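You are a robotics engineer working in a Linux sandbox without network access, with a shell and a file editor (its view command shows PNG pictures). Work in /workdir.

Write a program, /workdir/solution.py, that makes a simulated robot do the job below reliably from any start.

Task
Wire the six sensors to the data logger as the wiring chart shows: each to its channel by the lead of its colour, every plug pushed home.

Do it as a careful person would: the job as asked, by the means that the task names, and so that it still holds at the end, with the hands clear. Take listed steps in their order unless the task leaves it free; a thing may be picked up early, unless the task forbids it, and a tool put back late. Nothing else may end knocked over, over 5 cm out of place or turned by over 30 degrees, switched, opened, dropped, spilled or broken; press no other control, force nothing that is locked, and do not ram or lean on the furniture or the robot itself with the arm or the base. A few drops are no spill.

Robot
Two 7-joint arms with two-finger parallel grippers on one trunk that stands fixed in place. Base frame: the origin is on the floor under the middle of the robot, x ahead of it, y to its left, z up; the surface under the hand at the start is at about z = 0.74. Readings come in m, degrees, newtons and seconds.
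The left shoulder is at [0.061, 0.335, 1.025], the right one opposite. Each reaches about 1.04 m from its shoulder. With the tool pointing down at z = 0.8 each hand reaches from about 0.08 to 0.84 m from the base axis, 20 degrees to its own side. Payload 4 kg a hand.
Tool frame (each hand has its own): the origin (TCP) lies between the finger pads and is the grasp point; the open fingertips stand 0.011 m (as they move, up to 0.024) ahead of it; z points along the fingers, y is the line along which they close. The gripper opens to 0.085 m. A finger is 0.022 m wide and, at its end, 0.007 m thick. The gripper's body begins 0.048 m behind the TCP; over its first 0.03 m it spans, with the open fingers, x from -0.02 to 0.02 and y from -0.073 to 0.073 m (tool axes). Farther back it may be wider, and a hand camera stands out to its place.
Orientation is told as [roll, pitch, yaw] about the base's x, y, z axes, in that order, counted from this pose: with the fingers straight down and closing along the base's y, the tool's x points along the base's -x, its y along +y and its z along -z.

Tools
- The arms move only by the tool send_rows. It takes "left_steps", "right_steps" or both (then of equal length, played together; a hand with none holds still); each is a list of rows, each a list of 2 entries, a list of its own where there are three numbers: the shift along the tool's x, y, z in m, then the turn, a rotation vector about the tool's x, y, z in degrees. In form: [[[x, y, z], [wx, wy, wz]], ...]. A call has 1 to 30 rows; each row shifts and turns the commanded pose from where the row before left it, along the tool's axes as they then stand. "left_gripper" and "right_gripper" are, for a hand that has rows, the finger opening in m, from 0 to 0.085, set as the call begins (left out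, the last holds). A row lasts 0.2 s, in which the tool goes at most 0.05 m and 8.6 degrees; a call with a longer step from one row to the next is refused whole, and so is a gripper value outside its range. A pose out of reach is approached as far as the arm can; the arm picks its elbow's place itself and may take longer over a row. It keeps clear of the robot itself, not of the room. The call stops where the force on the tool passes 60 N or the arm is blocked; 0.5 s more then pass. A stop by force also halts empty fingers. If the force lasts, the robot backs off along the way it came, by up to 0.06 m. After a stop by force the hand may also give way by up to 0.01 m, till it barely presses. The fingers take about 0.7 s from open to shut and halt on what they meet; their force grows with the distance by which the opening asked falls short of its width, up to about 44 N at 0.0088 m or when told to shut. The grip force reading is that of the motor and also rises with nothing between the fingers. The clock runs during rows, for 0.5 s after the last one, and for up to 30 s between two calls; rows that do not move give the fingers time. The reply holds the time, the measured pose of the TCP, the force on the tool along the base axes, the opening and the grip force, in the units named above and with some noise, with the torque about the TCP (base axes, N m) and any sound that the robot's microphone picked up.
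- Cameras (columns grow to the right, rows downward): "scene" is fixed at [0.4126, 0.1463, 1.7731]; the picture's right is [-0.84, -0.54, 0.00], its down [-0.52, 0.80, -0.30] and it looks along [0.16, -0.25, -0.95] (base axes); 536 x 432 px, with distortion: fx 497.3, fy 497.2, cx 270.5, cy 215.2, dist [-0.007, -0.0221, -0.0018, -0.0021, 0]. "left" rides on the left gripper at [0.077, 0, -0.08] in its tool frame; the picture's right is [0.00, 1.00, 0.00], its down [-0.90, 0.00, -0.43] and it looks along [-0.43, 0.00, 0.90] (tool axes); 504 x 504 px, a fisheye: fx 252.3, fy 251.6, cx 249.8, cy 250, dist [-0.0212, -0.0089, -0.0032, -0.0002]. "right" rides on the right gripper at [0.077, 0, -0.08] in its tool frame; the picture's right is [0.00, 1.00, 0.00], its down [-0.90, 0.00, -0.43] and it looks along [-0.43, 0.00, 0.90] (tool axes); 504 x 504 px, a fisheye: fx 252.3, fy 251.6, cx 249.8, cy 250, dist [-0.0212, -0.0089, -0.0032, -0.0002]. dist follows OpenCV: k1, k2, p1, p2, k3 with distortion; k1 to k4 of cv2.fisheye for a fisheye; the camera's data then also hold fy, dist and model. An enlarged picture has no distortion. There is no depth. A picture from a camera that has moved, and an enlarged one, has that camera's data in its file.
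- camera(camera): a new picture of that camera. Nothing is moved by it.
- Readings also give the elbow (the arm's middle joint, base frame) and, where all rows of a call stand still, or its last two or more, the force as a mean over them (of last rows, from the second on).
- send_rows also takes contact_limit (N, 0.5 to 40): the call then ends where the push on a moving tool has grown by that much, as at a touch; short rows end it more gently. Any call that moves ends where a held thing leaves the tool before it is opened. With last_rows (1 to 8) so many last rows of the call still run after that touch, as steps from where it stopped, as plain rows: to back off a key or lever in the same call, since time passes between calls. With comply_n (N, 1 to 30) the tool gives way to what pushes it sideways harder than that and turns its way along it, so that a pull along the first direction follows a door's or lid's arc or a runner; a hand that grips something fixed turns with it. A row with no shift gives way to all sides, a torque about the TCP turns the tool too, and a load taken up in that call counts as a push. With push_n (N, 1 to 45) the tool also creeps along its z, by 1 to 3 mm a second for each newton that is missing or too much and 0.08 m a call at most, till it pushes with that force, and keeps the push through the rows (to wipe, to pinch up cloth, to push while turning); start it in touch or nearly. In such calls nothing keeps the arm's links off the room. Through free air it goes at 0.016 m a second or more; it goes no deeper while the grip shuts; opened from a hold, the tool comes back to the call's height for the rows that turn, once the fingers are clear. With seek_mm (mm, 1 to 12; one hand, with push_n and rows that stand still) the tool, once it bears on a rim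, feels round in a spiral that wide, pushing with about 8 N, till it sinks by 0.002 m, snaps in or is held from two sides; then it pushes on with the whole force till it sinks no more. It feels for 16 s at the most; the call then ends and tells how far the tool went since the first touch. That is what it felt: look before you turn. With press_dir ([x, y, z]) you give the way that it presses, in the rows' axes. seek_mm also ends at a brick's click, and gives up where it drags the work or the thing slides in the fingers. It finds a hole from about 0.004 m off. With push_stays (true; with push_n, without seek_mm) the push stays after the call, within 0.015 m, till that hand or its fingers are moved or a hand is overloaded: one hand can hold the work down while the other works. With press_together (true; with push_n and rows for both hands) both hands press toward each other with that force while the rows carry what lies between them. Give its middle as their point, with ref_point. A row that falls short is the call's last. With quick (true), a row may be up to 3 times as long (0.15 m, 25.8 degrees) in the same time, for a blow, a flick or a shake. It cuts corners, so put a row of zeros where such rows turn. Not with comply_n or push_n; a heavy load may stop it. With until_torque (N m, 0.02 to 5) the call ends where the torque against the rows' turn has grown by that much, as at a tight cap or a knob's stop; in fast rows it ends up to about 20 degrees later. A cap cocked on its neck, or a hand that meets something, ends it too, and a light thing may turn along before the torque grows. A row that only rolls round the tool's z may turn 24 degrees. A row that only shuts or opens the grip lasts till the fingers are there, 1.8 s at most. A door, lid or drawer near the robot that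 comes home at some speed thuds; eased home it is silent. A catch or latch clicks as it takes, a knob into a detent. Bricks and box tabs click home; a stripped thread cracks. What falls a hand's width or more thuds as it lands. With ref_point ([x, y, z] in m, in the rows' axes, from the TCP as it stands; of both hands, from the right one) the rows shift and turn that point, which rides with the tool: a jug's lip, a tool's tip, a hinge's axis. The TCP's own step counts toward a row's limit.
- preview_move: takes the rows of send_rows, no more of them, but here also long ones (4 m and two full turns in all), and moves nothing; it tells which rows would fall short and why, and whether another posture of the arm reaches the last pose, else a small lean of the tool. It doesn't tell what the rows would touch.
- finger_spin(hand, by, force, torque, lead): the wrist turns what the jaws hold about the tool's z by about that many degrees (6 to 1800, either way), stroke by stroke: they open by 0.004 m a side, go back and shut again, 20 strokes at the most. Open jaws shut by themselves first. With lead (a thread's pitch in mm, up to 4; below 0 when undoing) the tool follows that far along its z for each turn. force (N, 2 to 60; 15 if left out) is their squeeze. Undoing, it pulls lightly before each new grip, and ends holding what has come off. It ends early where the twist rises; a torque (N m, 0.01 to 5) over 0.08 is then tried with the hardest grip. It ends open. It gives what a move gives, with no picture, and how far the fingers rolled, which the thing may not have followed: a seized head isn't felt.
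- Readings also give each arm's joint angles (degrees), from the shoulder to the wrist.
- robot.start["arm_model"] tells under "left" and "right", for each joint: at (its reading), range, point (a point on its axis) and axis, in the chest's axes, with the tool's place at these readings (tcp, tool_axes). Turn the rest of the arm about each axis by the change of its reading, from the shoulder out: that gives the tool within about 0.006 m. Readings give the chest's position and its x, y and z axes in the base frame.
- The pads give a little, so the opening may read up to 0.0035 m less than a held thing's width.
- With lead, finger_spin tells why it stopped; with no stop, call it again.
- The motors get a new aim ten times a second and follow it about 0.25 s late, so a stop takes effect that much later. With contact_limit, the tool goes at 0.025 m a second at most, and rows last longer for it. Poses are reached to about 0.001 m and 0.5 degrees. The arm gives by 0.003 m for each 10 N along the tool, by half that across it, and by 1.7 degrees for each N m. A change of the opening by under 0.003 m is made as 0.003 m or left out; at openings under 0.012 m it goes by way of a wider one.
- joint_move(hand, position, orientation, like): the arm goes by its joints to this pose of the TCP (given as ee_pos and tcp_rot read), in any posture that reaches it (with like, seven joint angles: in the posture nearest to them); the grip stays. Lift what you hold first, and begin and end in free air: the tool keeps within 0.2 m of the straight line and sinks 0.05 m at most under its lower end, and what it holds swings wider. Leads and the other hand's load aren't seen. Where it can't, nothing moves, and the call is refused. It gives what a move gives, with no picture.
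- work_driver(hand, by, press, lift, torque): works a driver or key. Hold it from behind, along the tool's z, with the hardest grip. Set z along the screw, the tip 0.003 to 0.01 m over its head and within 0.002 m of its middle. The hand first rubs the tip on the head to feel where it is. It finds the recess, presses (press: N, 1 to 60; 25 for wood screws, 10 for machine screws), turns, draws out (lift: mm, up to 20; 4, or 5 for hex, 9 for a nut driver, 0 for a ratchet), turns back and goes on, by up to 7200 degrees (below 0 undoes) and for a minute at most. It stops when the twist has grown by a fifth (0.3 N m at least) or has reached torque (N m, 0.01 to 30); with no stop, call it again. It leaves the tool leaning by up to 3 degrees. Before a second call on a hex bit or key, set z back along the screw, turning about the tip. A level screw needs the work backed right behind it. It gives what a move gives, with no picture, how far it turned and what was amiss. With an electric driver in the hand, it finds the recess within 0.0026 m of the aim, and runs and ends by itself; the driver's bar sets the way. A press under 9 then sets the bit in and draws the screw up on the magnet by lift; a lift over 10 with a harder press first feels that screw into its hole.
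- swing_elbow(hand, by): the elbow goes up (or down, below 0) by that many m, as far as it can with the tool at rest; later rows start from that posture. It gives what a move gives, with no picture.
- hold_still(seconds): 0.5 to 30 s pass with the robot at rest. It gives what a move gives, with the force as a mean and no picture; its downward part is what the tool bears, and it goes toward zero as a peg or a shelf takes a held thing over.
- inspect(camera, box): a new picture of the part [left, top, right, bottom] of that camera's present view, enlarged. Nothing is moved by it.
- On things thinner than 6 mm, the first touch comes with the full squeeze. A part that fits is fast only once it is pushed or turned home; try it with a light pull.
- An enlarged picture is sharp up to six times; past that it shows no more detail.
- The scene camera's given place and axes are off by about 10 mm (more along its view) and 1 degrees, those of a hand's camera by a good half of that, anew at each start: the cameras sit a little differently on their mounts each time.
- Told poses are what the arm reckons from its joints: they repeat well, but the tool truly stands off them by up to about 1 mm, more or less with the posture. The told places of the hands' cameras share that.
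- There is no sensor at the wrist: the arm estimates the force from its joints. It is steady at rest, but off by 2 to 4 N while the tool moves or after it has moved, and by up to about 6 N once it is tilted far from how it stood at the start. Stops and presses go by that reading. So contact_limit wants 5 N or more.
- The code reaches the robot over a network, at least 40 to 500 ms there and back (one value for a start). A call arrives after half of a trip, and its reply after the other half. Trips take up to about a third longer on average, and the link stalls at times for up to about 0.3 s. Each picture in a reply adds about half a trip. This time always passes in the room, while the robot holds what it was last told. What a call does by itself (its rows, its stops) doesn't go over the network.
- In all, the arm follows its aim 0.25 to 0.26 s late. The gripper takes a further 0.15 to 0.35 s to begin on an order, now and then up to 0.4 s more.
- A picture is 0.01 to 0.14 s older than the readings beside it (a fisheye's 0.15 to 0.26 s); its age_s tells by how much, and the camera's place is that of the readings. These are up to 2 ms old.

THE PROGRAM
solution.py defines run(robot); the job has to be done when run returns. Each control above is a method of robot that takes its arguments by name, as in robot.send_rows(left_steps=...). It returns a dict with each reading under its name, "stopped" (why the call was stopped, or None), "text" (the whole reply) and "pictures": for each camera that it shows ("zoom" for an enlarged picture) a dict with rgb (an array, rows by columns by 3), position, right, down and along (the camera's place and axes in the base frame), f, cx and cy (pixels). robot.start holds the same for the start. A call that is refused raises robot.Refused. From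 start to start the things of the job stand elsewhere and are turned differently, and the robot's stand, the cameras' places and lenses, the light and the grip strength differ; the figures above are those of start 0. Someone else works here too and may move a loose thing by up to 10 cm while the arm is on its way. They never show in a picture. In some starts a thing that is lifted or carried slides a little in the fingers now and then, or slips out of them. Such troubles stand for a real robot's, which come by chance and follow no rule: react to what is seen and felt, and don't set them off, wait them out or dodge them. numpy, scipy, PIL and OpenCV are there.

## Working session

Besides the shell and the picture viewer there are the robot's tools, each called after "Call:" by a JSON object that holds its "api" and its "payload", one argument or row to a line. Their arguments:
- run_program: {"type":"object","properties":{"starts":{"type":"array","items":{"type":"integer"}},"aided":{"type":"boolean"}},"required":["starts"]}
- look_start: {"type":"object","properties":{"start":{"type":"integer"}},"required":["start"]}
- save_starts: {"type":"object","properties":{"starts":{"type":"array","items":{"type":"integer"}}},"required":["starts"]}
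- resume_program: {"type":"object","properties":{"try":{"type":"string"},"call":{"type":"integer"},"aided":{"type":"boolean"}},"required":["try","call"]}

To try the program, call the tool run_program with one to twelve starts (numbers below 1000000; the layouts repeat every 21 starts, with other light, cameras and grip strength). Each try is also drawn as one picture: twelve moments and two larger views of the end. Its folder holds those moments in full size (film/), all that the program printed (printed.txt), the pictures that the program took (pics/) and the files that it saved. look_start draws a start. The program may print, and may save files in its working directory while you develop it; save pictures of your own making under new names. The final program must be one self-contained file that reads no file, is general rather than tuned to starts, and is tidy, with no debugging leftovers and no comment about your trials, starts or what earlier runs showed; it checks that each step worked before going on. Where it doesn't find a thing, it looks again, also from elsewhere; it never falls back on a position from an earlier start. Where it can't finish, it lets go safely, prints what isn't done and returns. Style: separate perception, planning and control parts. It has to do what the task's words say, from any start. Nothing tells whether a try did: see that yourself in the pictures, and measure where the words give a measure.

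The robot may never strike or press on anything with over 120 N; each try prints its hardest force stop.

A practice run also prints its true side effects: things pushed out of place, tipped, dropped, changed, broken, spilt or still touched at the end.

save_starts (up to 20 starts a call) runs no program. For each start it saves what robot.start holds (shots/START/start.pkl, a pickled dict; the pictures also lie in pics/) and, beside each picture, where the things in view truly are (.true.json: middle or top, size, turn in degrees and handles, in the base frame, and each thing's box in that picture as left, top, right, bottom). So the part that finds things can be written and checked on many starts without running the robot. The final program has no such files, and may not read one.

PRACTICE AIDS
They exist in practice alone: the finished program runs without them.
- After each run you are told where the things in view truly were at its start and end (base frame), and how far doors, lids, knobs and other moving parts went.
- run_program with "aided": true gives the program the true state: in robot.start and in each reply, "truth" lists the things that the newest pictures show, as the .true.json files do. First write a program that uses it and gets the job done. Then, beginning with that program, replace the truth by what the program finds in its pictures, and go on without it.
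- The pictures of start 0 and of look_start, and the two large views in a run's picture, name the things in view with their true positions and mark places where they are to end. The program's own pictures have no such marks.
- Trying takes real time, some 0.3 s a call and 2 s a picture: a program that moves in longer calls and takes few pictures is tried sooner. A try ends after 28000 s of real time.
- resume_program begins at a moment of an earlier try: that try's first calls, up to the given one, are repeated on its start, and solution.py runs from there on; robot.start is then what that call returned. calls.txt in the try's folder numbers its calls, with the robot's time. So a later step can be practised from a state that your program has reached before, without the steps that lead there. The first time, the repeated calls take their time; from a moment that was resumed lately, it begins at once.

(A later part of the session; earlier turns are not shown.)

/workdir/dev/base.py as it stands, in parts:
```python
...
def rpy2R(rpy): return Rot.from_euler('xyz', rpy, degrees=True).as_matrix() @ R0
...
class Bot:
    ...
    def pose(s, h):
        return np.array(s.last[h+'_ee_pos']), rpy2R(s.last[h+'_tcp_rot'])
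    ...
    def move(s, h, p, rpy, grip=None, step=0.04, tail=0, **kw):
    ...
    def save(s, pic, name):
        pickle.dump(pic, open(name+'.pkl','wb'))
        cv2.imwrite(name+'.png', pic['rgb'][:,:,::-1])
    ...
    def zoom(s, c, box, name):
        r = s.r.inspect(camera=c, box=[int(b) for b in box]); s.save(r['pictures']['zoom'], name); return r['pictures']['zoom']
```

Call:
{"api": "run_program", "payload": {
  "starts": [0]
}}

```text
start 0: the program ran to its end; ended at 15 s after 18 calls; force stops 0; side effects: none; picture: runs/003_start0/film.png
truly, at the start (base frame, m): red lead middle [0.478, -0.126, 0.744]; red plug middle [0.589, -0.053, 0.747], turned -68.0 degrees; red plug middle [0.605, -0.112, 0.747], turned -73.0 degrees; green lead middle [0.493, 0.236, 0.743]; green plug middle [0.623, 0.239, 0.747], turned -102.0 degrees; green plug middle [0.611, 0.181, 0.747], turned -102.0 degrees; yellow lead middle [0.494, -0.316, 0.743]; yellow plug middle [0.623, -0.295, 0.747], turned -94.0 degrees; yellow plug middle [0.618, -0.356, 0.747], turned -94.0 degrees; blue lead middle [0.487, -0.488, 0.743]; blue plug middle [0.583, -0.401, 0.747], turned -61.0 degrees; blue plug middle [0.612, -0.453, 0.747], turned -61.0 degrees; white lead middle [0.417, 0.069, 0.743]; white plug middle [0.547, 0.07, 0.747], turned -103.0 degrees; white plug middle [0.534, 0.011, 0.747], turned -103.0 degrees; orange lead middle [0.495, -0.19, 0.744]
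truly, at the end (base frame, m): red lead middle [0.478, -0.126, 0.744]; red plug middle [0.589, -0.053, 0.747], turned -68.0 degrees; red plug middle [0.605, -0.112, 0.747], turned -73.0 degrees; green lead middle [0.493, 0.236, 0.743]; green plug middle [0.623, 0.239, 0.747], turned -102.0 degrees; green plug middle [0.611, 0.181, 0.747], turned -102.0 degrees; yellow lead middle [0.494, -0.316, 0.743]; yellow plug middle [0.623, -0.295, 0.747], turned -94.0 degrees; yellow plug middle [0.618, -0.356, 0.747], turned -94.0 degrees; blue lead middle [0.487, -0.488, 0.743]; blue plug middle [0.583, -0.401, 0.747], turned -61.0 degrees; blue plug middle [0.612, -0.453, 0.747], turned -61.0 degrees; white lead middle [0.417, 0.069, 0.743]; white plug middle [0.547, 0.07, 0.747], turned -103.0 degrees; white plug middle [0.534, 0.011, 0.747], turned -103.0 degrees; orange lead middle [0.495, -0.19, 0.744]
/workdir/runs/003_start0 ['.link', 'solution.py', 'printed.txt', 'pics'] True
move left [0.45 0.35 1.05] -> [0.4498, 0.3504, 1.0497] [-0.2, 0.0, 0.1] F [0.9, -0.6, 1.5] op 0.0853 0.0 None [] t 1.9 1.1
time_s: 1.9
left_ee_pos: [0.4498, 0.3504, 1.0497]
left_tcp_rot: [-0.2, 0.0, 0.1]
left_force: [0.9, -0.6, 1.5]
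left_wrist_torque: [0.02, -0.18, -0.12]
left_opening: 0.0853
left_grip_force: 0.0
left_joint angles: [-27.4, 14.1, -30.8, 91.7, 7.2, 76.1, 175.5]
left_elbow: [0.1459, 0.3811, 1.4338]
right_ee_pos: [0.3902, -0.244, 1.1129]
right_tcp_rot: [0.1, -0.1, 0.0]
right_force: [0.3, -0.3, 0.0]
right_wrist_torque: [-0.01, 0.05, 0.07]
right_opening: 0.0853
right_grip_force: 0.1
right_joint angles: [-48.2, 21.9, -88.3, 88.9, 21.9, 90.3, 140.3]
right_elbow: [0.1518, -0.4501, 1.4181]
left joints allow a turn about the tool's z of: [0.0, -360.0]
chest position: [-0.0001, 0.0, 1.0249]
chest axes: [[1.0, 0.0, 0.0], [0.0, 1.0, 0.0], [0.0, 0.0, 1.0]]
move right [ 0.52 -0.13  0.92] -> [0.5191, -0.1296, 0.9199] [-0.1, -24.8, 0.1] F [-0.7, 0.1, 0.9] op 0.0853 0.0 None [] t 4.0 1.1
{'position': array([ 0.4165, -0.1306,  0.9594]), 'right': array([-2.1e-03,  1.0e+00, -1.0e-04]), 'down': array([0.6359, 0.0015, 0.7718]), 'along': array([ 0.7718,  0.0015, -0.6359]), 'f': 512.6, 'cx': 251.2, 'cy': 117.0, 'age_s': 0.226, 'rgb': (504, 504, 3)}
move right [ 0.6  -0.13  0.85] -> [0.6009, -0.131, 0.8502] [0.0, -34.9, -0.2] F [0.5, -1.3, 0.2] op 0.0853 0.0 None [] t 5.7 0.8
{'position': array([ 0.4923, -0.1302,  0.8711]), 'right': array([2.9e-03, 1.0e+00, 6.0e-04]), 'down': array([ 0.4905, -0.002 ,  0.8714]), 'along': array([ 0.8714, -0.0023, -0.4905]), 'f': 306.8, 'cx': 251.3, 'cy': 200.9, 'age_s': 0.203, 'rgb': (504, 504, 3)}
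move right [ 0.6  -0.38  0.85] -> [0.6004, -0.3802, 0.8496] [0.2, -35.1, -0.2] F [0.9, 1.1, -0.9] op 0.0853 0.0 None [] t 8.1 1.2
move left [0.6  0.15 0.85] -> [0.5993, 0.1501, 0.8495] [-0.1, -35.0, 0.0] F [0.8, 1.2, 1.5] op 0.0853 0.0 None [] t 11.2 1.6
move left [0.61 0.21 0.83] -> [0.6099, 0.21, 0.8311] [-0.2, 0.0, 0.2] F [1.2, -1.1, 0.7] op 0.0853 0.0 None [] t 13.9 1.3
taken dict_keys(['stopped', 'text', 'taken', 'pictures'])
2.17 times; it has an f, cx and cy of its own dict_keys(['stopped', 'text', '2.17 times; it has an f, cx and cy of its own', 'pictures'])
```

```bash
cd /workdir/runs/003_start0; ls . pics film; cat calls.txt | cut -c1-200; python3 -c "
import cv2,numpy as np
r=[np.hstack([cv2.imread(f'{n}{s}.png') for n in 'abc']) for s in ['','_z']]
cv2.imwrite('/workdir/tmp/a.png',np.vstack(r))
r=[np.hstack([cv2.imread(f'{n}{s}.png') for n in 'de']) for s in ['','_z']]
cv2.imwrite('/workdir/tmp/b.png',np.vstack(r))
"
```

```text
.:
a.pkl
a.png
a_z.pkl
a_z.png
b.pkl
b.png
b_z.pkl
b_z.png
c.pkl
c.png
c_z.pkl
c_z.png
calls.txt
d.pkl
d.png
d_z.pkl
d_z.png
e.pkl
e.png
e_z.pkl
e_z.png
film
film.png
pics
printed.txt
solution.py

film:
00_0s.png
01_0s.png
02_6s.png
03_6s.png
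04_6s.png
05_11s.png
06_11s.png
07_14s.png
08_14s.png
09_14s.png
10_15s.png
11_15s.png

pics:
000_left.json
000_left.png
000_right.json
000_right.png
000_scene.json
000_scene.png
003_right.json
003_right.png
004_zoom.json
004_zoom.png
007_right.json
007_right.png
008_zoom.json
008_zoom.png
010_right.json
010_right.png
011_zoom.json
011_zoom.png
014_left.json
014_left.png
015_zoom.json
015_zoom.png
017_left.json
017_left.png
018_zoom.json
018_zoom.png
019_scene.json
019_scene.png
020_zoom.json
020_zoom.png
1 1.9 s send_rows
2 4.0 s send_rows
3 4.1 s camera
4 4.3 s inspect
5 5.7 s send_rows
6 5.8 s camera
7 6.0 s inspect
8 8.1 s send_rows
9 8.3 s camera
10 8.5 s inspect
11 11.2 s send_rows
12 11.4 s camera
13 11.6 s inspect
14 13.9 s send_rows
15 14.1 s camera
16 14.3 s inspect
17 14.5 s camera
18 14.7 s inspect
```

View /workdir/tmp/a.png

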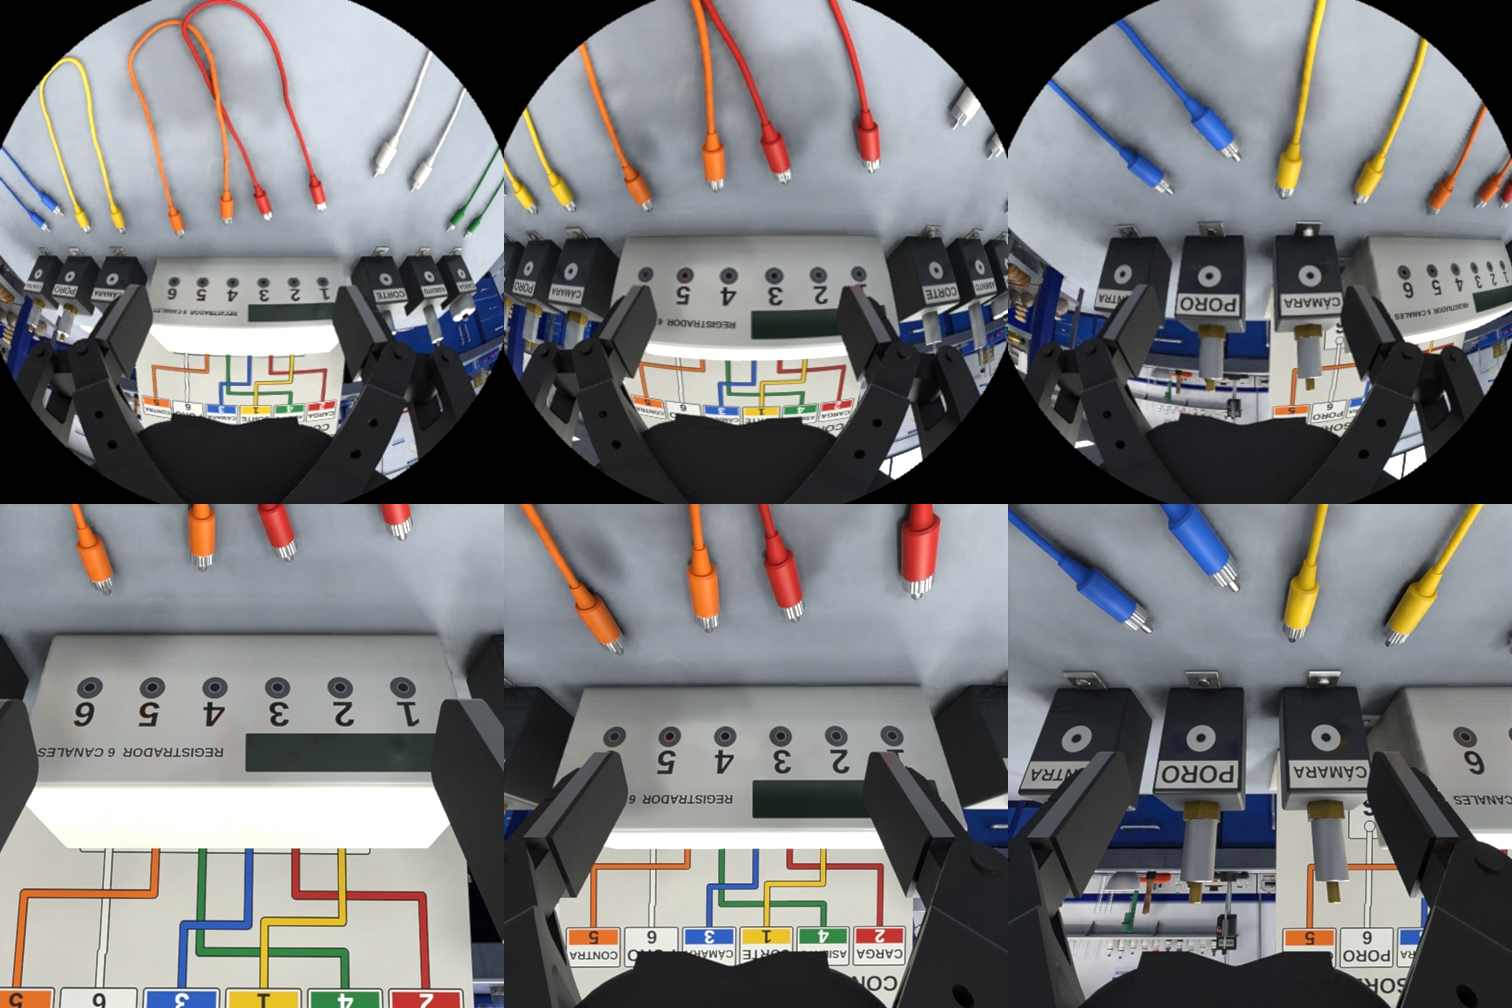

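View /workdir/tmp/b.png

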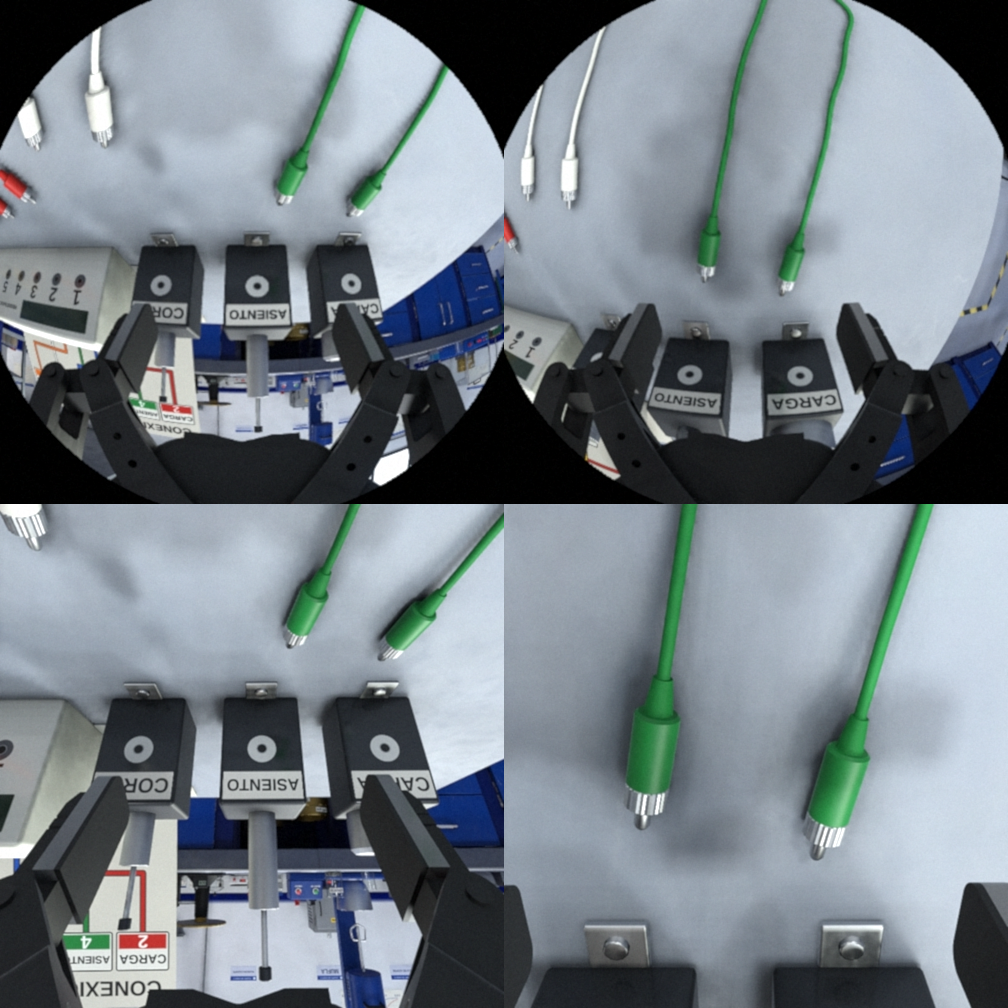

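```bash
cd /workdir; cat >> dev/base.py <<'EOF'
def project(pic, P):
    P = np.asarray(P, float); d = P - pic['position']
    x, y, z = d @ pic['right'], d @ pic['down'], d @ pic['along']
    fx = pic['f']; fy = pic.get('fy', fx)
    if pic.get('model') == 'fisheye':
        r = np.hypot(x, y); th = np.arctan2(r, z); k = pic['dist']
        td = th*(1+k[0]*th**2+k[1]*th**4+k[2]*th**6+k[3]*th**8)
        s = td/np.maximum(r, 1e-12); u, v = x*s, y*s
    else:
        u, v = x/z, y/z
        if 'dist' in pic:
            k1,k2,p1,p2,k3 = pic['dist']; r2=u*u+v*v; c=1+k1*r2+k2*r2**2+k3*r2**3
            u, v = u*c+2*p1*u*v+p2*(r2+2*u*u), v*c+p1*(r2+2*v*v)+2*p2*u*v
    return np.stack([fx*u+pic['cx'], fy*v+pic['cy']], -1)
def ray(pic, uv):
    uv = np.asarray(uv, float); fx = pic['f']; fy = pic.get('fy', fx)
    u = (uv[...,0]-pic['cx'])/fx; v = (uv[...,1]-pic['cy'])/fy
    if pic.get('model') == 'fisheye':
        td = np.hypot(u, v); th = td.copy(); k = pic['dist']
        for _ in range(12): th = td/(1+k[0]*th**2+k[1]*th**4+k[2]*th**6+k[3]*th**8)
        s = np.sin(th)/np.maximum(td,1e-12); x,y,z = u*s, v*s, np.cos(th)
    else:
        x,y,z = u,v,np.ones_like(u)
    d = x[...,None]*pic['right']+y[...,None]*pic['down']+z[...,None]*pic['along']
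    return d/np.linalg.norm(d,axis=-1,keepdims=True)
def zoom_at(b, c, P, half, name):
    p, R = b.pose(c)
    cam = dict(b.r.start['pictures'][c]); 
    cam['position'] = p + R@np.array([0.077,0,-0.08]); cam['right']=R@np.array([0,1.,0]); cam['down']=R@np.array([-0.902,0,-0.4316]); cam['along']=R@np.array([-0.4316,0,0.902])
    u,v = project(cam, P)
    box=[u-half,v-half,u+half,v+half]
    z=b.zoom(c, box, name); z['tcp']=p; z['R']=R; z['box']=box; b.save(z,name)
    print(name, np.round(box), z['f'], z['cx'], z['cy'], z['along'], cam['along'].round(4))
    return z
EOF
python3 - <<'EOF'
import sys; sys.path.insert(0,'/workdir/dev')
from base import *
L=lambda n: pickle.load(open(f'/workdir/runs/003_start0/{n}.pkl','rb'))
def tri(obs):
    A=np.zeros((3,3));b=np.zeros(3)
    for p,uv in obs:
        d=ray(p,np.array(uv,float)); M=np.eye(3)-np.outer(d,d); A+=M; b+=M@p['position']
    return np.linalg.solve(A,b)
a,b,c,d,e=[L(n+'_z') for n in 'abcde']
for ua,ub in zip([90,152,215,277,340,402],[614,669,724,780,836,891]):
    print(tri([(a,(ua,687-504)),(b,(ub-504,736-504))]))
print(tri([(b,(614-504,736-504)),(c,(1465-1008,736-504))]))
print(tri([(d,(262,748-504)),(L('e'),(689-504,374))]))
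print(tri([(d,(385,747-504)),(L('e'),(800-504,375))]))
EOF
```

```text
[ 0.70269676 -0.23573632  0.77933896]
[ 0.70424759 -0.19539057  0.77853687]
[ 0.70401943 -0.15402097  0.77867073]
[ 0.7031041  -0.11274265  0.77916698]
[ 0.70018044 -0.07195623  0.78071861]
[ 0.69858902 -0.03231711  0.78156874]
[ 0.69515727 -0.23239326  0.78198376]
[0.70826493 0.15673181 0.78662643]
[0.70816699 0.24941692 0.78567493]
```

```bash
cd /workdir; cat dev/base.py > solution.py; cat >> solution.py <<'EOF'
def run(robot):
    b = Bot(robot)
    b.move('left', [0.45,0.35,1.05],[0,0,0])
    S=np.array([0.702,-0.112,0.78])
    b.move('right', [0.66,-0.112,0.83],[0,-35,0],tail=2)
    zoom_at(b,'right',S,42,'s1')
    b.move('right', [0.64,-0.17,0.83],[0,-25,45],tail=2)
    zoom_at(b,'right',S,42,'s2')
    b.move('right', [0.65,-0.112,0.86],[0,0,0],tail=2)
    zoom_at(b,'right',S,42,'s3')
    S=np.array([0.702,-0.42,0.785])
    b.move('right', [0.66,-0.42,0.83],[0,-35,0],tail=2)
    zoom_at(b,'right',S,42,'t1')
    b.move('right', [0.64,-0.47,0.83],[0,-25,45],tail=2)
    zoom_at(b,'right',S,42,'t2')
    P=np.array([0.618,-0.356,0.747])
    b.move('right', P+[0.04,0,0.05],[0,0,0],tail=2)
    zoom_at(b,'right',P,60,'p1')
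    b.move('right', P+[0.03,0.0,0.06],[0,0,60],tail=2)
    zoom_at(b,'right',P,60,'p2')
    b.move('right', P+[0.0,0.0,0.06],[0,-20,90],tail=2)
    zoom_at(b,'right',P,60,'p3')
    b.move('right', [0.5,-0.25,0.95],[0,-20,0],tail=2, grip=0.014)
    b.cam('right','g1')
    b.move('left', [0.5,-0.13,0.95],[0,-64,-90],tail=2)
    b.cam('left','g2')
    zoom_at(b,'left',[0.48,-0.25,0.98],100,'g3')
EOF
```

```text
(no output)
```

Call:
{"api": "run_program", "payload": {
  "starts": [0]
}}

```text
start 0: the program ran to its end; ended at 35 s after 22 calls; force stops 0; side effects: none; picture: runs/004_start0/film.png
truly, at the start (base frame, m): red lead middle [0.478, -0.126, 0.744]; red plug middle [0.589, -0.053, 0.747], turned -68.0 degrees; red plug middle [0.605, -0.112, 0.747], turned -73.0 degrees; green lead middle [0.493, 0.236, 0.743]; green plug middle [0.623, 0.239, 0.747], turned -102.0 degrees; green plug middle [0.611, 0.181, 0.747], turned -102.0 degrees; yellow lead middle [0.494, -0.316, 0.743]; yellow plug middle [0.623, -0.295, 0.747], turned -94.0 degrees; yellow plug middle [0.618, -0.356, 0.747], turned -94.0 degrees; blue lead middle [0.487, -0.488, 0.743]; blue plug middle [0.583, -0.401, 0.747], turned -61.0 degrees; blue plug middle [0.612, -0.453, 0.747], turned -61.0 degrees; white lead middle [0.417, 0.069, 0.743]; white plug middle [0.547, 0.07, 0.747], turned -103.0 degrees; white plug middle [0.534, 0.011, 0.747], turned -103.0 degrees; orange lead middle [0.495, -0.19, 0.744]
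truly, at the end (base frame, m): red lead middle [0.478, -0.126, 0.744]; red plug middle [0.589, -0.053, 0.747], turned -68.0 degrees; red plug middle [0.605, -0.112, 0.747], turned -73.0 degrees; green lead middle [0.493, 0.236, 0.743]; green plug middle [0.623, 0.239, 0.747], turned -102.0 degrees; green plug middle [0.611, 0.181, 0.747], turned -102.0 degrees; yellow lead middle [0.494, -0.316, 0.743]; yellow plug middle [0.623, -0.295, 0.747], turned -94.0 degrees; yellow plug middle [0.618, -0.356, 0.747], turned -94.0 degrees; blue lead middle [0.487, -0.488, 0.743]; blue plug middle [0.583, -0.401, 0.747], turned -61.0 degrees; blue plug middle [0.612, -0.453, 0.747], turned -61.0 degrees; white lead middle [0.417, 0.069, 0.743]; white plug middle [0.547, 0.07, 0.747], turned -103.0 degrees; white plug middle [0.534, 0.011, 0.747], turned -103.0 degrees; orange lead middle [0.495, -0.19, 0.744]
move left [0.45 0.35 1.05] -> [0.4499, 0.3499, 1.0496] [-0.1, -0.1, 0.0] F [1.0, -0.6, 1.4] op 0.0853 0.1 None [] t 1.9 1.2
move right [ 0.66  -0.112  0.83 ] -> [0.6592, -0.1119, 0.8299] [-0.2, -34.9, 0.3] F [-0.4, 0.1, 0.6] op 0.0853 0.0 None [] t 5.2 1.8
s1 [208. 227. 292. 311.] 1468.8 256.5 141.9 [ 0.8699  0.0015 -0.4932] [ 0.8701  0.0014 -0.4928]
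move right [ 0.64 -0.17  0.83] -> [0.6402, -0.1701, 0.8294] [0.1, -25.4, 44.9] F [0.4, 0.8, -0.3] op 0.0853 0.0 None [] t 8.0 1.4
s2 [205. 269. 289. 353.] 1382.5 274.8 -99.5 [ 0.5494  0.5473 -0.6313] [ 0.5491  0.5494 -0.6297]
move right [ 0.65  -0.112  0.86 ] -> [0.6504, -0.1118, 0.8599] [-0.2, -0.2, -0.1] F [-1.2, 0.9, 0.2] op 0.0853 0.0 None [] t 10.9 1.4
s3 [208. 266. 292. 350.] 1392.7 250.7 -83.1 [ 0.4333 -0.0037 -0.9012] [ 0.4347 -0.0039 -0.9005]
move right [ 0.66 -0.42  0.83] -> [0.6592, -0.42, 0.8305] [0.1, -34.5, 0.0] F [2.1, 1.1, 0.5] op 0.0853 0.0 None [] t 13.8 1.5
t1 [208. 234. 292. 318.] 1459.8 256.5 100.4 [ 0.866   0.0011 -0.5002] [ 0.8666  0.0016 -0.4989]
move right [ 0.64 -0.47  0.83] -> [0.6402, -0.4701, 0.8298] [-0.2, -25.1, 44.9] F [0.2, 0.6, 0.9] op 0.0853 0.1 None [] t 17.9 2.2
t2 [198. 272. 282. 356.] 1364.4 316.2 -114.3 [ 0.5499  0.5428 -0.635 ] [ 0.5501  0.5437 -0.6337]
move right [ 0.658 -0.356  0.797] -> [0.6572, -0.3562, 0.7969] [-0.1, 0.0, -0.2] F [-0.5, -0.3, -0.1] op 0.0853 0.1 None [] t 20.8 1.4
p1 [190. 149. 310. 269.] 974.2 251.1 431.0 [ 0.4309 -0.0029 -0.9023] [ 0.4316 -0.0031 -0.902 ]
move right [ 0.648 -0.356  0.807] -> [0.6483, -0.3557, 0.8072] [0.0, -0.2, 60.4] F [-0.6, -0.3, -0.3] op 0.0853 0.0 None [] t 23.9 1.6
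p2 [233. 182. 353. 302.] 971.1 71.4 291.4 [ 0.2149  0.3767 -0.9011] [ 0.2147  0.378  -0.9005]
move right [ 0.618 -0.356  0.807] -> [0.6183, -0.3556, 0.8064] [0.0, -19.9, 89.7] F [0.9, 1.2, 0.7] op 0.0853 0.0 None [] t 26.3 1.3
p3 [190. 177. 310. 297.] 1005.4 251.0 312.7 [ 0.0043  0.7118 -0.7024] [ 0.0037  0.7128 -0.7012]
move right [ 0.5  -0.25  0.95] -> [0.5, -0.251, 0.9512] [0.1, -19.9, 0.0] F [0.0, -0.4, -0.6] op 0.0143 0.0 None [] t 30.2 1.9
move left [ 0.5  -0.13  0.95] -> [0.4961, -0.0945, 0.9572] [-7.2, -59.8, -77.6] F [0.5, 0.4, 1.0] op 0.0853 0.0 None [] t 34.7 2.3
g3 [117. 214. 317. 414.] 476.5 346.3 76.4 [ 0.1037 -0.9915 -0.0788] [ 0.1023 -0.9917 -0.0771]
```

```bash
cd /workdir; cat > dev/mont.py <<'EOF'
import sys,cv2,numpy as np
# usage: mont.py out cols [scale] files...
out,cols=sys.argv[1],int(sys.argv[2]); files=sys.argv[3:]; sc=1.0
try: sc=float(files[0]); files=files[1:]
except ValueError: pass
ims=[cv2.imread(f) for f in files]
ims=[cv2.resize(i,None,fx=sc,fy=sc,interpolation=cv2.INTER_AREA if sc<1 else cv2.INTER_CUBIC) for i in ims]
h=max(i.shape[0] for i in ims); w=max(i.shape[1] for i in ims)
rows=(len(ims)+cols-1)//cols
M=np.zeros((rows*h,cols*w,3),np.uint8)
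for k,(i,f) in enumerate(zip(ims,files)):
    y,x=k//cols*h,k%cols*w
    M[y:y+i.shape[0],x:x+i.shape[1]]=i
    cv2.putText(M,f.split('/')[-1][:-4],(x+3,y+12),0,0.4,(255,0,255),1)
cv2.imwrite(out,M)
EOF
cd runs/004_start0; python3 ../../dev/mont.py ../../tmp/a.png 3 s1.png s2.png s3.png t1.png t2.png g1.png;  python3 ../../dev/mont.py ../../tmp/b.png 3 p1.png p2.png p3.png g2.png g3.png
```

```text
(no output)
```

View /workdir/tmp/a.png

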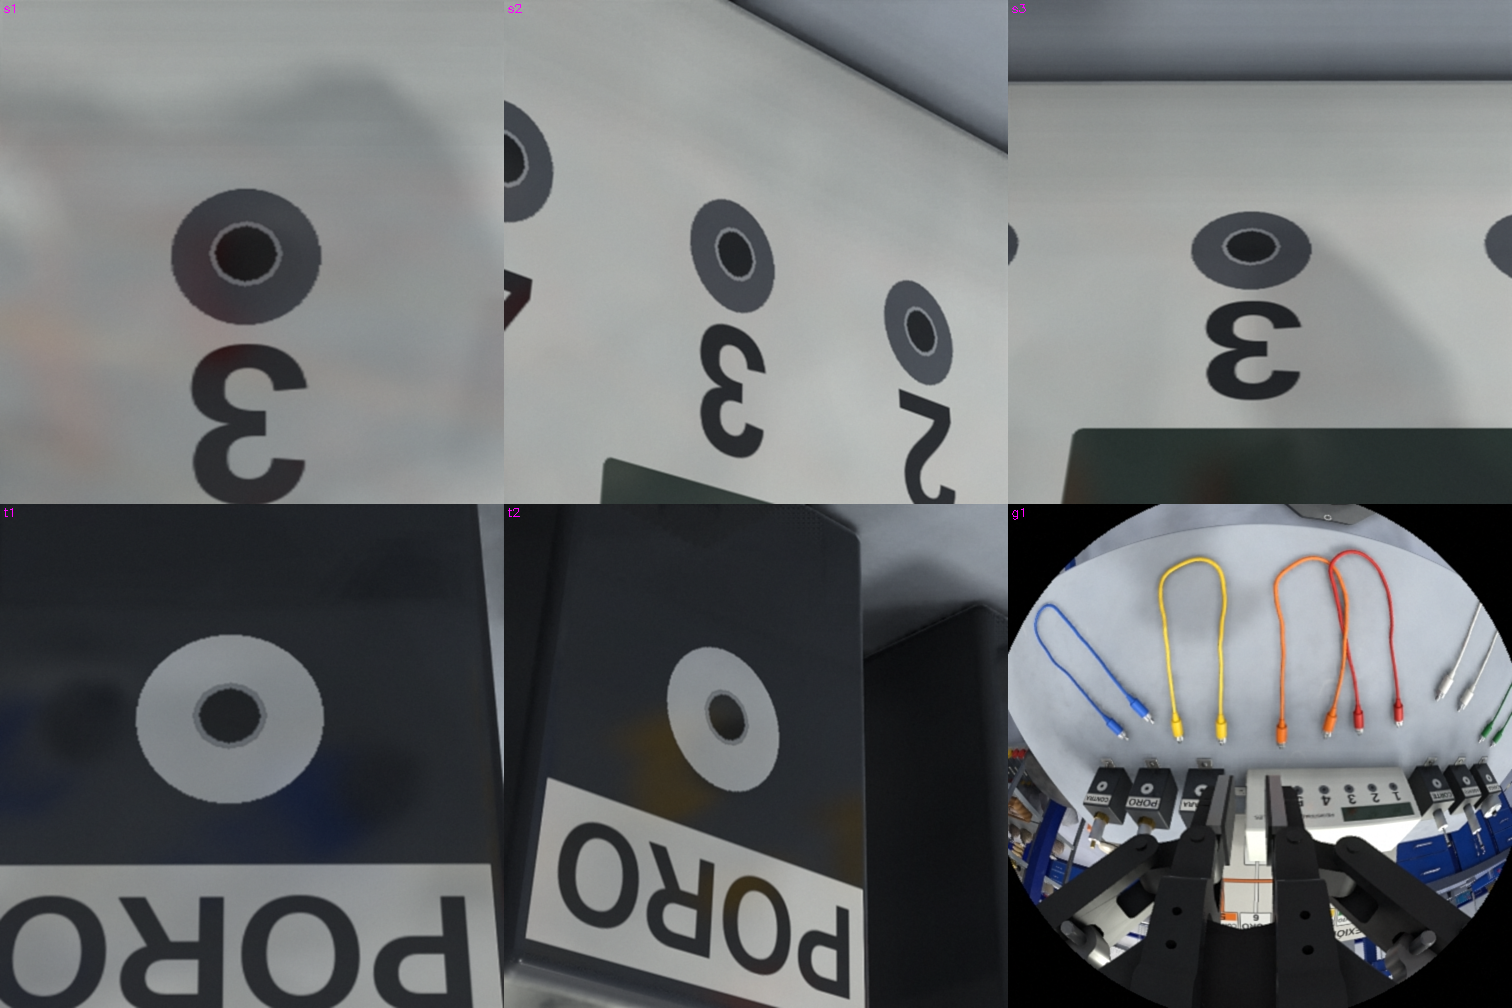

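View /workdir/tmp/b.png

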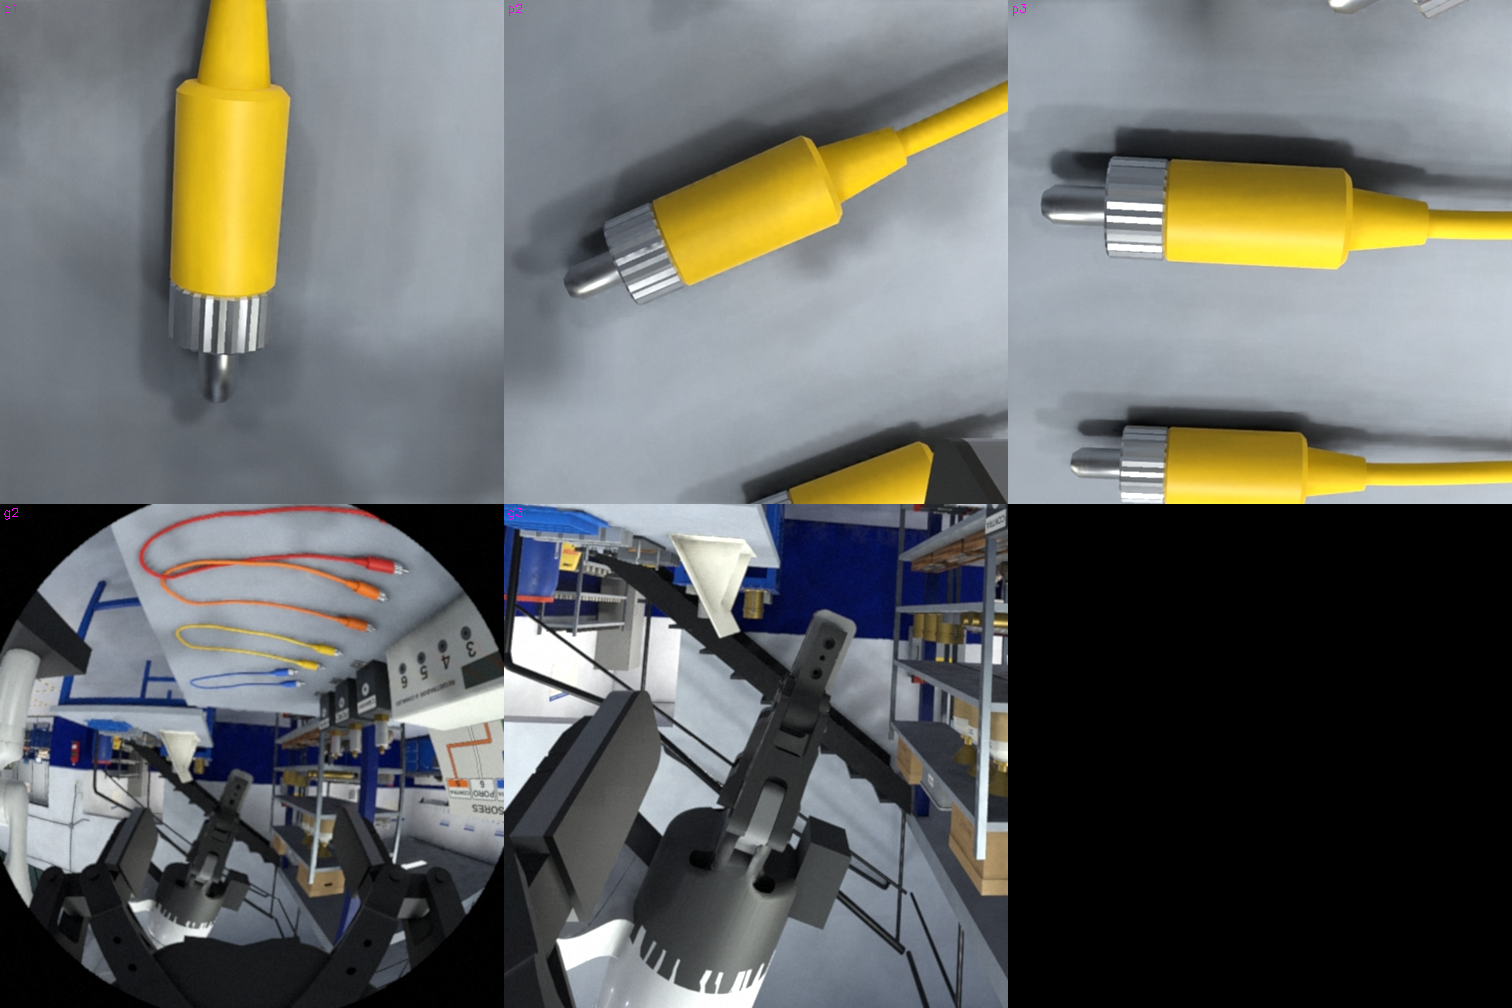

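```bash
cd /workdir; cat > dev/cal0.py <<'EOF'
import sys; sys.path.insert(0,'/workdir/dev')
from base import *
from scipy.optimize import least_squares
from scipy.ndimage import map_coordinates
L=lambda r,n: pickle.load(open(f'/workdir/runs/{r}_start0/{n}.pkl','rb'))
def edges(pic, uv, x, r0, r1, sign):
    d=ray(pic,np.array(uv,float)); C=pic['position']+d*(x-pic['position'][0])/d[0]
    g=cv2.GaussianBlur(pic['rgb'].astype(np.float32).mean(2),(0,0),0.8)
    a=np.linspace(0,2*np.pi,48,endpoint=False); rs=np.linspace(r0,r1,200)
    P=C+rs[None,:,None]*np.stack([0*a,np.cos(a),np.sin(a)],1)[:,None,:]
    q=project(pic,P); v=map_coordinates(g,[q[...,1],q[...,0]],order=1)
    dv=np.gradient(v,axis=1)*sign; dv=cv2.GaussianBlur(dv,(21,1),3); k=dv.argmax(1)
    return q[np.arange(48),k]
obs=[]
for n,uv,i in [('s1',(246,254),0),('s2',(734-504,253),0),('s3',(1251-1008,247),0),('s2',(920-504,330),1),('t1',(230,715-504),2),('t2',(726-504,717-504),2)]:
    p=L('004',n); obs.append((p,edges(p,uv,0.703,0.006,0.013,1 if i<2 else -1),i))
for n,uv,i in [('a_z',(277,687-504),0),('a_z',(340,687-504),1),('b_z',(780-504,736-504),0),('b_z',(836-504,736-504),1),('c_z',(1201-1008,737-504),2)]:
    p=L('003',n); obs.append((p,edges(p,uv,0.703,0.006,0.013,1 if i<2 else -1),i))
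def corr(p,e):
    M=np.stack([p['right'],p['down'],p['along']],1); q=dict(p)
    q['position']=p['position']+M@e[:3]; M=M@Rot.from_rotvec(e[3:]).as_matrix()
    q['right'],q['down'],q['along']=M.T; return q
def res(v,show=False):
    out=[]
    for p,q,i in obs:
        c=corr(p,v[:6]); C=v[6+3*i:9+3*i]; d=ray(c,q)
        P=c['position']+d*((C[0]-c['position'][0])/d[:,:1])
        r=(np.linalg.norm(P-C,axis=1)-v[15+(i==2)])*1000; out.append(r)
        if show: print(i,np.round([r.mean(),r.std()],3))
    return np.concatenate(out+[v[:3]/0.005*0.3,v[3:6]/0.01*0.3])
v0=np.r_[np.zeros(6),0.703,-0.112,0.78,0.703,-0.072,0.78,0.703,-0.42,0.785,0.009,0.011]
s=least_squares(res,v0,x_scale=0.001); res(s.x,True); np.set_printoptions(suppress=True,precision=5); print(s.x[:3],np.degrees(s.x[3:6]),s.x[6:])
EOF
python3 dev/cal0.py
```

```text
0 [-0.009  0.119]
0 [-0.051  0.088]
0 [-0.027  0.052]
1 [-0.022  0.06 ]
2 [-0.028  0.244]
2 [-0.014  0.11 ]
0 [-0.051  0.638]
1 [0.048 0.875]
0 [0.026 0.941]
1 [0.087 0.949]
2 [0.042 0.238]
[0.00239 0.00678 0.00688] [ 0.1047   0.07606 -0.43453] [ 0.70533 -0.11023  0.78433  0.70522 -0.07007  0.78403  0.7054  -0.41988
  0.78433  0.00819  0.01032]
```

```bash
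cd /workdir; cat dev/base.py > solution.py; cat >> solution.py <<'EOF'
def run(robot):
    b = Bot(robot)
    Z=[[0,0,0],[0,0,0]]
    PI=-15
    b.move('right', [0.62,-0.255,0.80],[0,PI,0],tail=2,grip=0.014)
    b.move('right', [0.62,-0.255,0.775],[0,PI,0],tail=2)
    b.move('right', [0.62,-0.255,0.755],[0,PI,0],step=0.001,contact_limit=6)
    print(robot.hold_still(seconds=1)['text'])
    b.move('right', [0.62,-0.255,0.80],[0,PI,0],tail=2,grip=0.035)
    # observer
    r=robot.joint_move(hand='left',position=[0.6,0.0,0.85],orientation=[0,-45,-90]); b.last=r; print(r['text'])
    zoom_at(b,'left',[0.58,-0.25,0.9],110,'g3')
    # grasp
    h=np.radians(29); ax=np.array([np.cos(h),np.sin(h),0])
    G=np.array([0.583,-0.401,0.747])-ax*0.0032
    R=rpy2R([0,PI,29]); 
    zt=0.74+0.001+0.024*np.cos(np.radians(15))+0.011*np.sin(np.radians(15))
    s=(zt-0.747)/np.cos(np.radians(15)); print('s',s,zt)
    T=G-R[:,2]*s
    b.move('right', T+[0,0,0.04],R,tail=1)
    b.move('right', T,R,tail=2,step=0.015)
    b.cam('right','pre')
    b.move('right', T,R,tail=3,grip=0.0)
    b.cam('right','held0')
    zoom_at(b,'right',G,50,'held0z')
    b.move('right', T+[0,0,0.04],R,tail=1,step=0.02)
    S=np.array([0.7053,-0.330,0.7845]); R=rpy2R([0,PI,0])
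    T=S-np.array([0.0302+0.006,0,0])-R[:,2]*s
    b.move('right', T,R,tail=2,step=0.02)
    b.cam('right','held1')
    zoom_at(b,'right',T+R[:,2]*s+[0.01,0,0],50,'held1z')
    zoom_at(b,'left',T+R[:,2]*s+[0.01,0,0],42,'side1')
    b.cam('scene','sc')
EOF
```

```text
(no output)
```

Call:
{"api": "run_program", "payload": {
  "starts": [0]
}}

```text
start 0: the program ran to its end; ended at 33 s after 19 calls; force stops 0; side effects: wj blue lead a is still touched; picture: runs/005_start0/film.png
truly, at the start (base frame, m): red lead middle [0.478, -0.126, 0.744]; red plug middle [0.589, -0.053, 0.747], turned -68.0 degrees; red plug middle [0.605, -0.112, 0.747], turned -73.0 degrees; green lead middle [0.493, 0.236, 0.743]; green plug middle [0.623, 0.239, 0.747], turned -102.0 degrees; green plug middle [0.611, 0.181, 0.747], turned -102.0 degrees; yellow lead middle [0.494, -0.316, 0.743]; yellow plug middle [0.623, -0.295, 0.747], turned -94.0 degrees; yellow plug middle [0.618, -0.356, 0.747], turned -94.0 degrees; blue lead middle [0.487, -0.488, 0.743]; blue plug middle [0.583, -0.401, 0.747], turned -61.0 degrees; blue plug middle [0.612, -0.453, 0.747], turned -61.0 degrees; white lead middle [0.417, 0.069, 0.743]; white plug middle [0.547, 0.07, 0.747], turned -103.0 degrees; white plug middle [0.534, 0.011, 0.747], turned -103.0 degrees; orange lead middle [0.495, -0.19, 0.744]
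truly, at the end (base frame, m): red lead middle [0.478, -0.126, 0.744]; red plug middle [0.589, -0.053, 0.747], turned -68.0 degrees; red plug middle [0.605, -0.112, 0.747], turned -73.0 degrees; green lead middle [0.493, 0.236, 0.743]; green plug middle [0.623, 0.239, 0.747], turned -102.0 degrees; green plug middle [0.611, 0.181, 0.747], turned -102.0 degrees; yellow lead middle [0.494, -0.316, 0.743]; yellow plug middle [0.623, -0.295, 0.747], turned -94.0 degrees; yellow plug middle [0.618, -0.356, 0.747], turned -94.0 degrees; blue lead middle [0.531, -0.365, 0.754]; blue plug middle [0.673, -0.33, 0.784], turned -90.0 degrees; blue plug middle [0.628, -0.459, 0.747], turned -110.0 degrees; white lead middle [0.417, 0.069, 0.743]; white plug middle [0.547, 0.07, 0.747], turned -103.0 degrees; white plug middle [0.534, 0.011, 0.747], turned -103.0 degrees; orange lead middle [0.495, -0.19, 0.744]
0853
left_grip_force: 0.1
left_joint angles: [6.7, 19.0, -30.4, 79.0, 9.5, 84.5, 143.3]
left_elbow: [0.1939, 0.3209, 1.424]
right_ee_pos: [0.6205, -0.2551, 0.7663]
right_tcp_rot: [0.0, -14.9, -0.1]
right_force: [0.4, -0.1, 0.2]
right_mean force: [0.37, -0.16, 0.36]
right_wrist_torque: [0.08, -0.08, -0.01]
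right_opening: 0.0136
right_grip_force: 0.1
right_joint angles: [-18.9, 56.8, -47.4, 96.9, 69.6, 42.9, 117.1]
right_elbow: [0.3879, -0.4501, 1.2591]
chest position: [-0.0001, 0.0, 1.0249]
chest axes: [[1.0, 0.0, 0.0], [0.0, 1.0, 0.0], [0.0, 0.0, 1.0]]
move right [ 0.62  -0.255  0.8  ] -> [0.6194, -0.255, 0.8003] [0.0, -15.1, 0.3] F [-1.2, 0.8, -0.6] op 0.0357 0.1 None [] t 10.9 0.7
time_s: 21.9
left_ee_pos: [0.6002, 0.0002, 0.8503]
left_tcp_rot: [0.1, -45.2, -90.2]
left_force: [0.9, 0.3, 2.1]
left_wrist_torque: [0.12, 0.05, -0.13]
left_opening: 0.0853
left_grip_force: 0.0
left_joint angles: [14.3, 51.1, 5.1, 83.6, -63.4, 56.3, -58.4]
left_elbow: [0.3789, 0.254, 1.2891]
right_ee_pos: [0.6195, -0.2551, 0.8003]
right_tcp_rot: [0.0, -15.2, 0.3]
right_force: [0.6, 0.3, -0.7]
right_wrist_torque: [0.05, -0.08, 0.07]
right_opening: 0.0357
right_grip_force: 0.1
right_joint angles: [-20.4, 53.8, -50.3, 96.5, 65.6, 45.7, 120.7]
right_elbow: [0.3732, -0.454, 1.2772]
chest position: [-0.0001, 0.0, 1.0249]
chest axes: [[1.0, 0.0, 0.0], [0.0, 1.0, 0.0], [0.0, 0.0, 1.0]]
g3 [126. 257. 346. 477.] 320.3 294.2 -7.9 [-0.0026 -0.9436 -0.3312] [-0.0017 -0.9442 -0.3293]
s 0.020735784034281782 0.7670292293270653
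move right [ 0.5755 -0.4052  0.807 ] -> [0.5756, -0.4047, 0.8064] [0.0, -15.0, 29.1] F [-0.3, -0.2, 0.7] op 0.0357 0.0 None [] t 24.1 1.1
move right [ 0.5755 -0.4052  0.767 ] -> [0.5753, -0.405, 0.7667] [0.0, -15.0, 29.1] F [1.5, -0.4, 1.1] op 0.0357 0.0 None [] t 25.8 0.8
move right [ 0.5755 -0.4052  0.767 ] -> [0.5753, -0.4051, 0.7669] [0.0, -15.0, 28.6] F [0.7, -0.5, 0.7] op 0.0139 44.4 None [] t 27.5 1.1
held0z [200. 252. 300. 352.] 1172.2 255.9 -9.6 [ 0.57    0.311  -0.7605] [ 0.571   0.3113 -0.7596]
move right [ 0.5755 -0.4052  0.807 ] -> [0.576, -0.4053, 0.8075] [-0.1, -15.1, 29.1] F [1.0, 0.1, 0.0] op 0.0139 44.2 None [] t 29.4 2.1
move right [ 0.6637 -0.33    0.8045] -> [0.6639, -0.3303, 0.8036] [-0.1, -14.9, 0.0] F [0.1, 0.3, -0.3] op 0.0139 43.9 None [] t 31.6 3.8
held1z [200. 265. 300. 365.] 1140.9 250.9 -63.8 [ 0.648  -0.0011 -0.7616] [ 0.649  -0.0016 -0.7607]
side1 [252. 254. 336. 338.] 1374.4 -10.9 -16.4 [-0.0025 -0.9436 -0.3311] [-0.0017 -0.9442 -0.3293]
```

```bash
cd /workdir/runs/005_start0; head -5 printed.txt; python3 ../../dev/mont.py ../../tmp/a.png 3 g3.png pre.png held0z.png held1.png held1z.png side1.png
```

```text
move right [ 0.62  -0.255  0.8  ] -> [0.6201, -0.2549, 0.7998] [0.0, -14.9, -0.1] F [0.6, -0.9, -0.8] op 0.0136 0.0 None [] t 3.0 1.6
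move right [ 0.62  -0.255  0.775] -> [0.6188, -0.2546, 0.775] [0.0, -14.9, -0.1] F [-0.3, -0.6, 0.2] op 0.0136 0.0 None [] t 4.3 0.6
move right [ 0.62  -0.255  0.755] -> [0.6202, -0.2551, 0.7663] [0.0, -14.9, -0.1] F [0.4, -0.2, 0.2] op 0.0136 0.0 stopped in row 15 (right hand): the force on the tool changed by as much as was asked; the commanded pose now lies on the row's line, as far along as the tool got [] t 7.8 1.7
time_s: 9.5
left_ee_pos: [0.4413, 0.1283, 1.0855]
```

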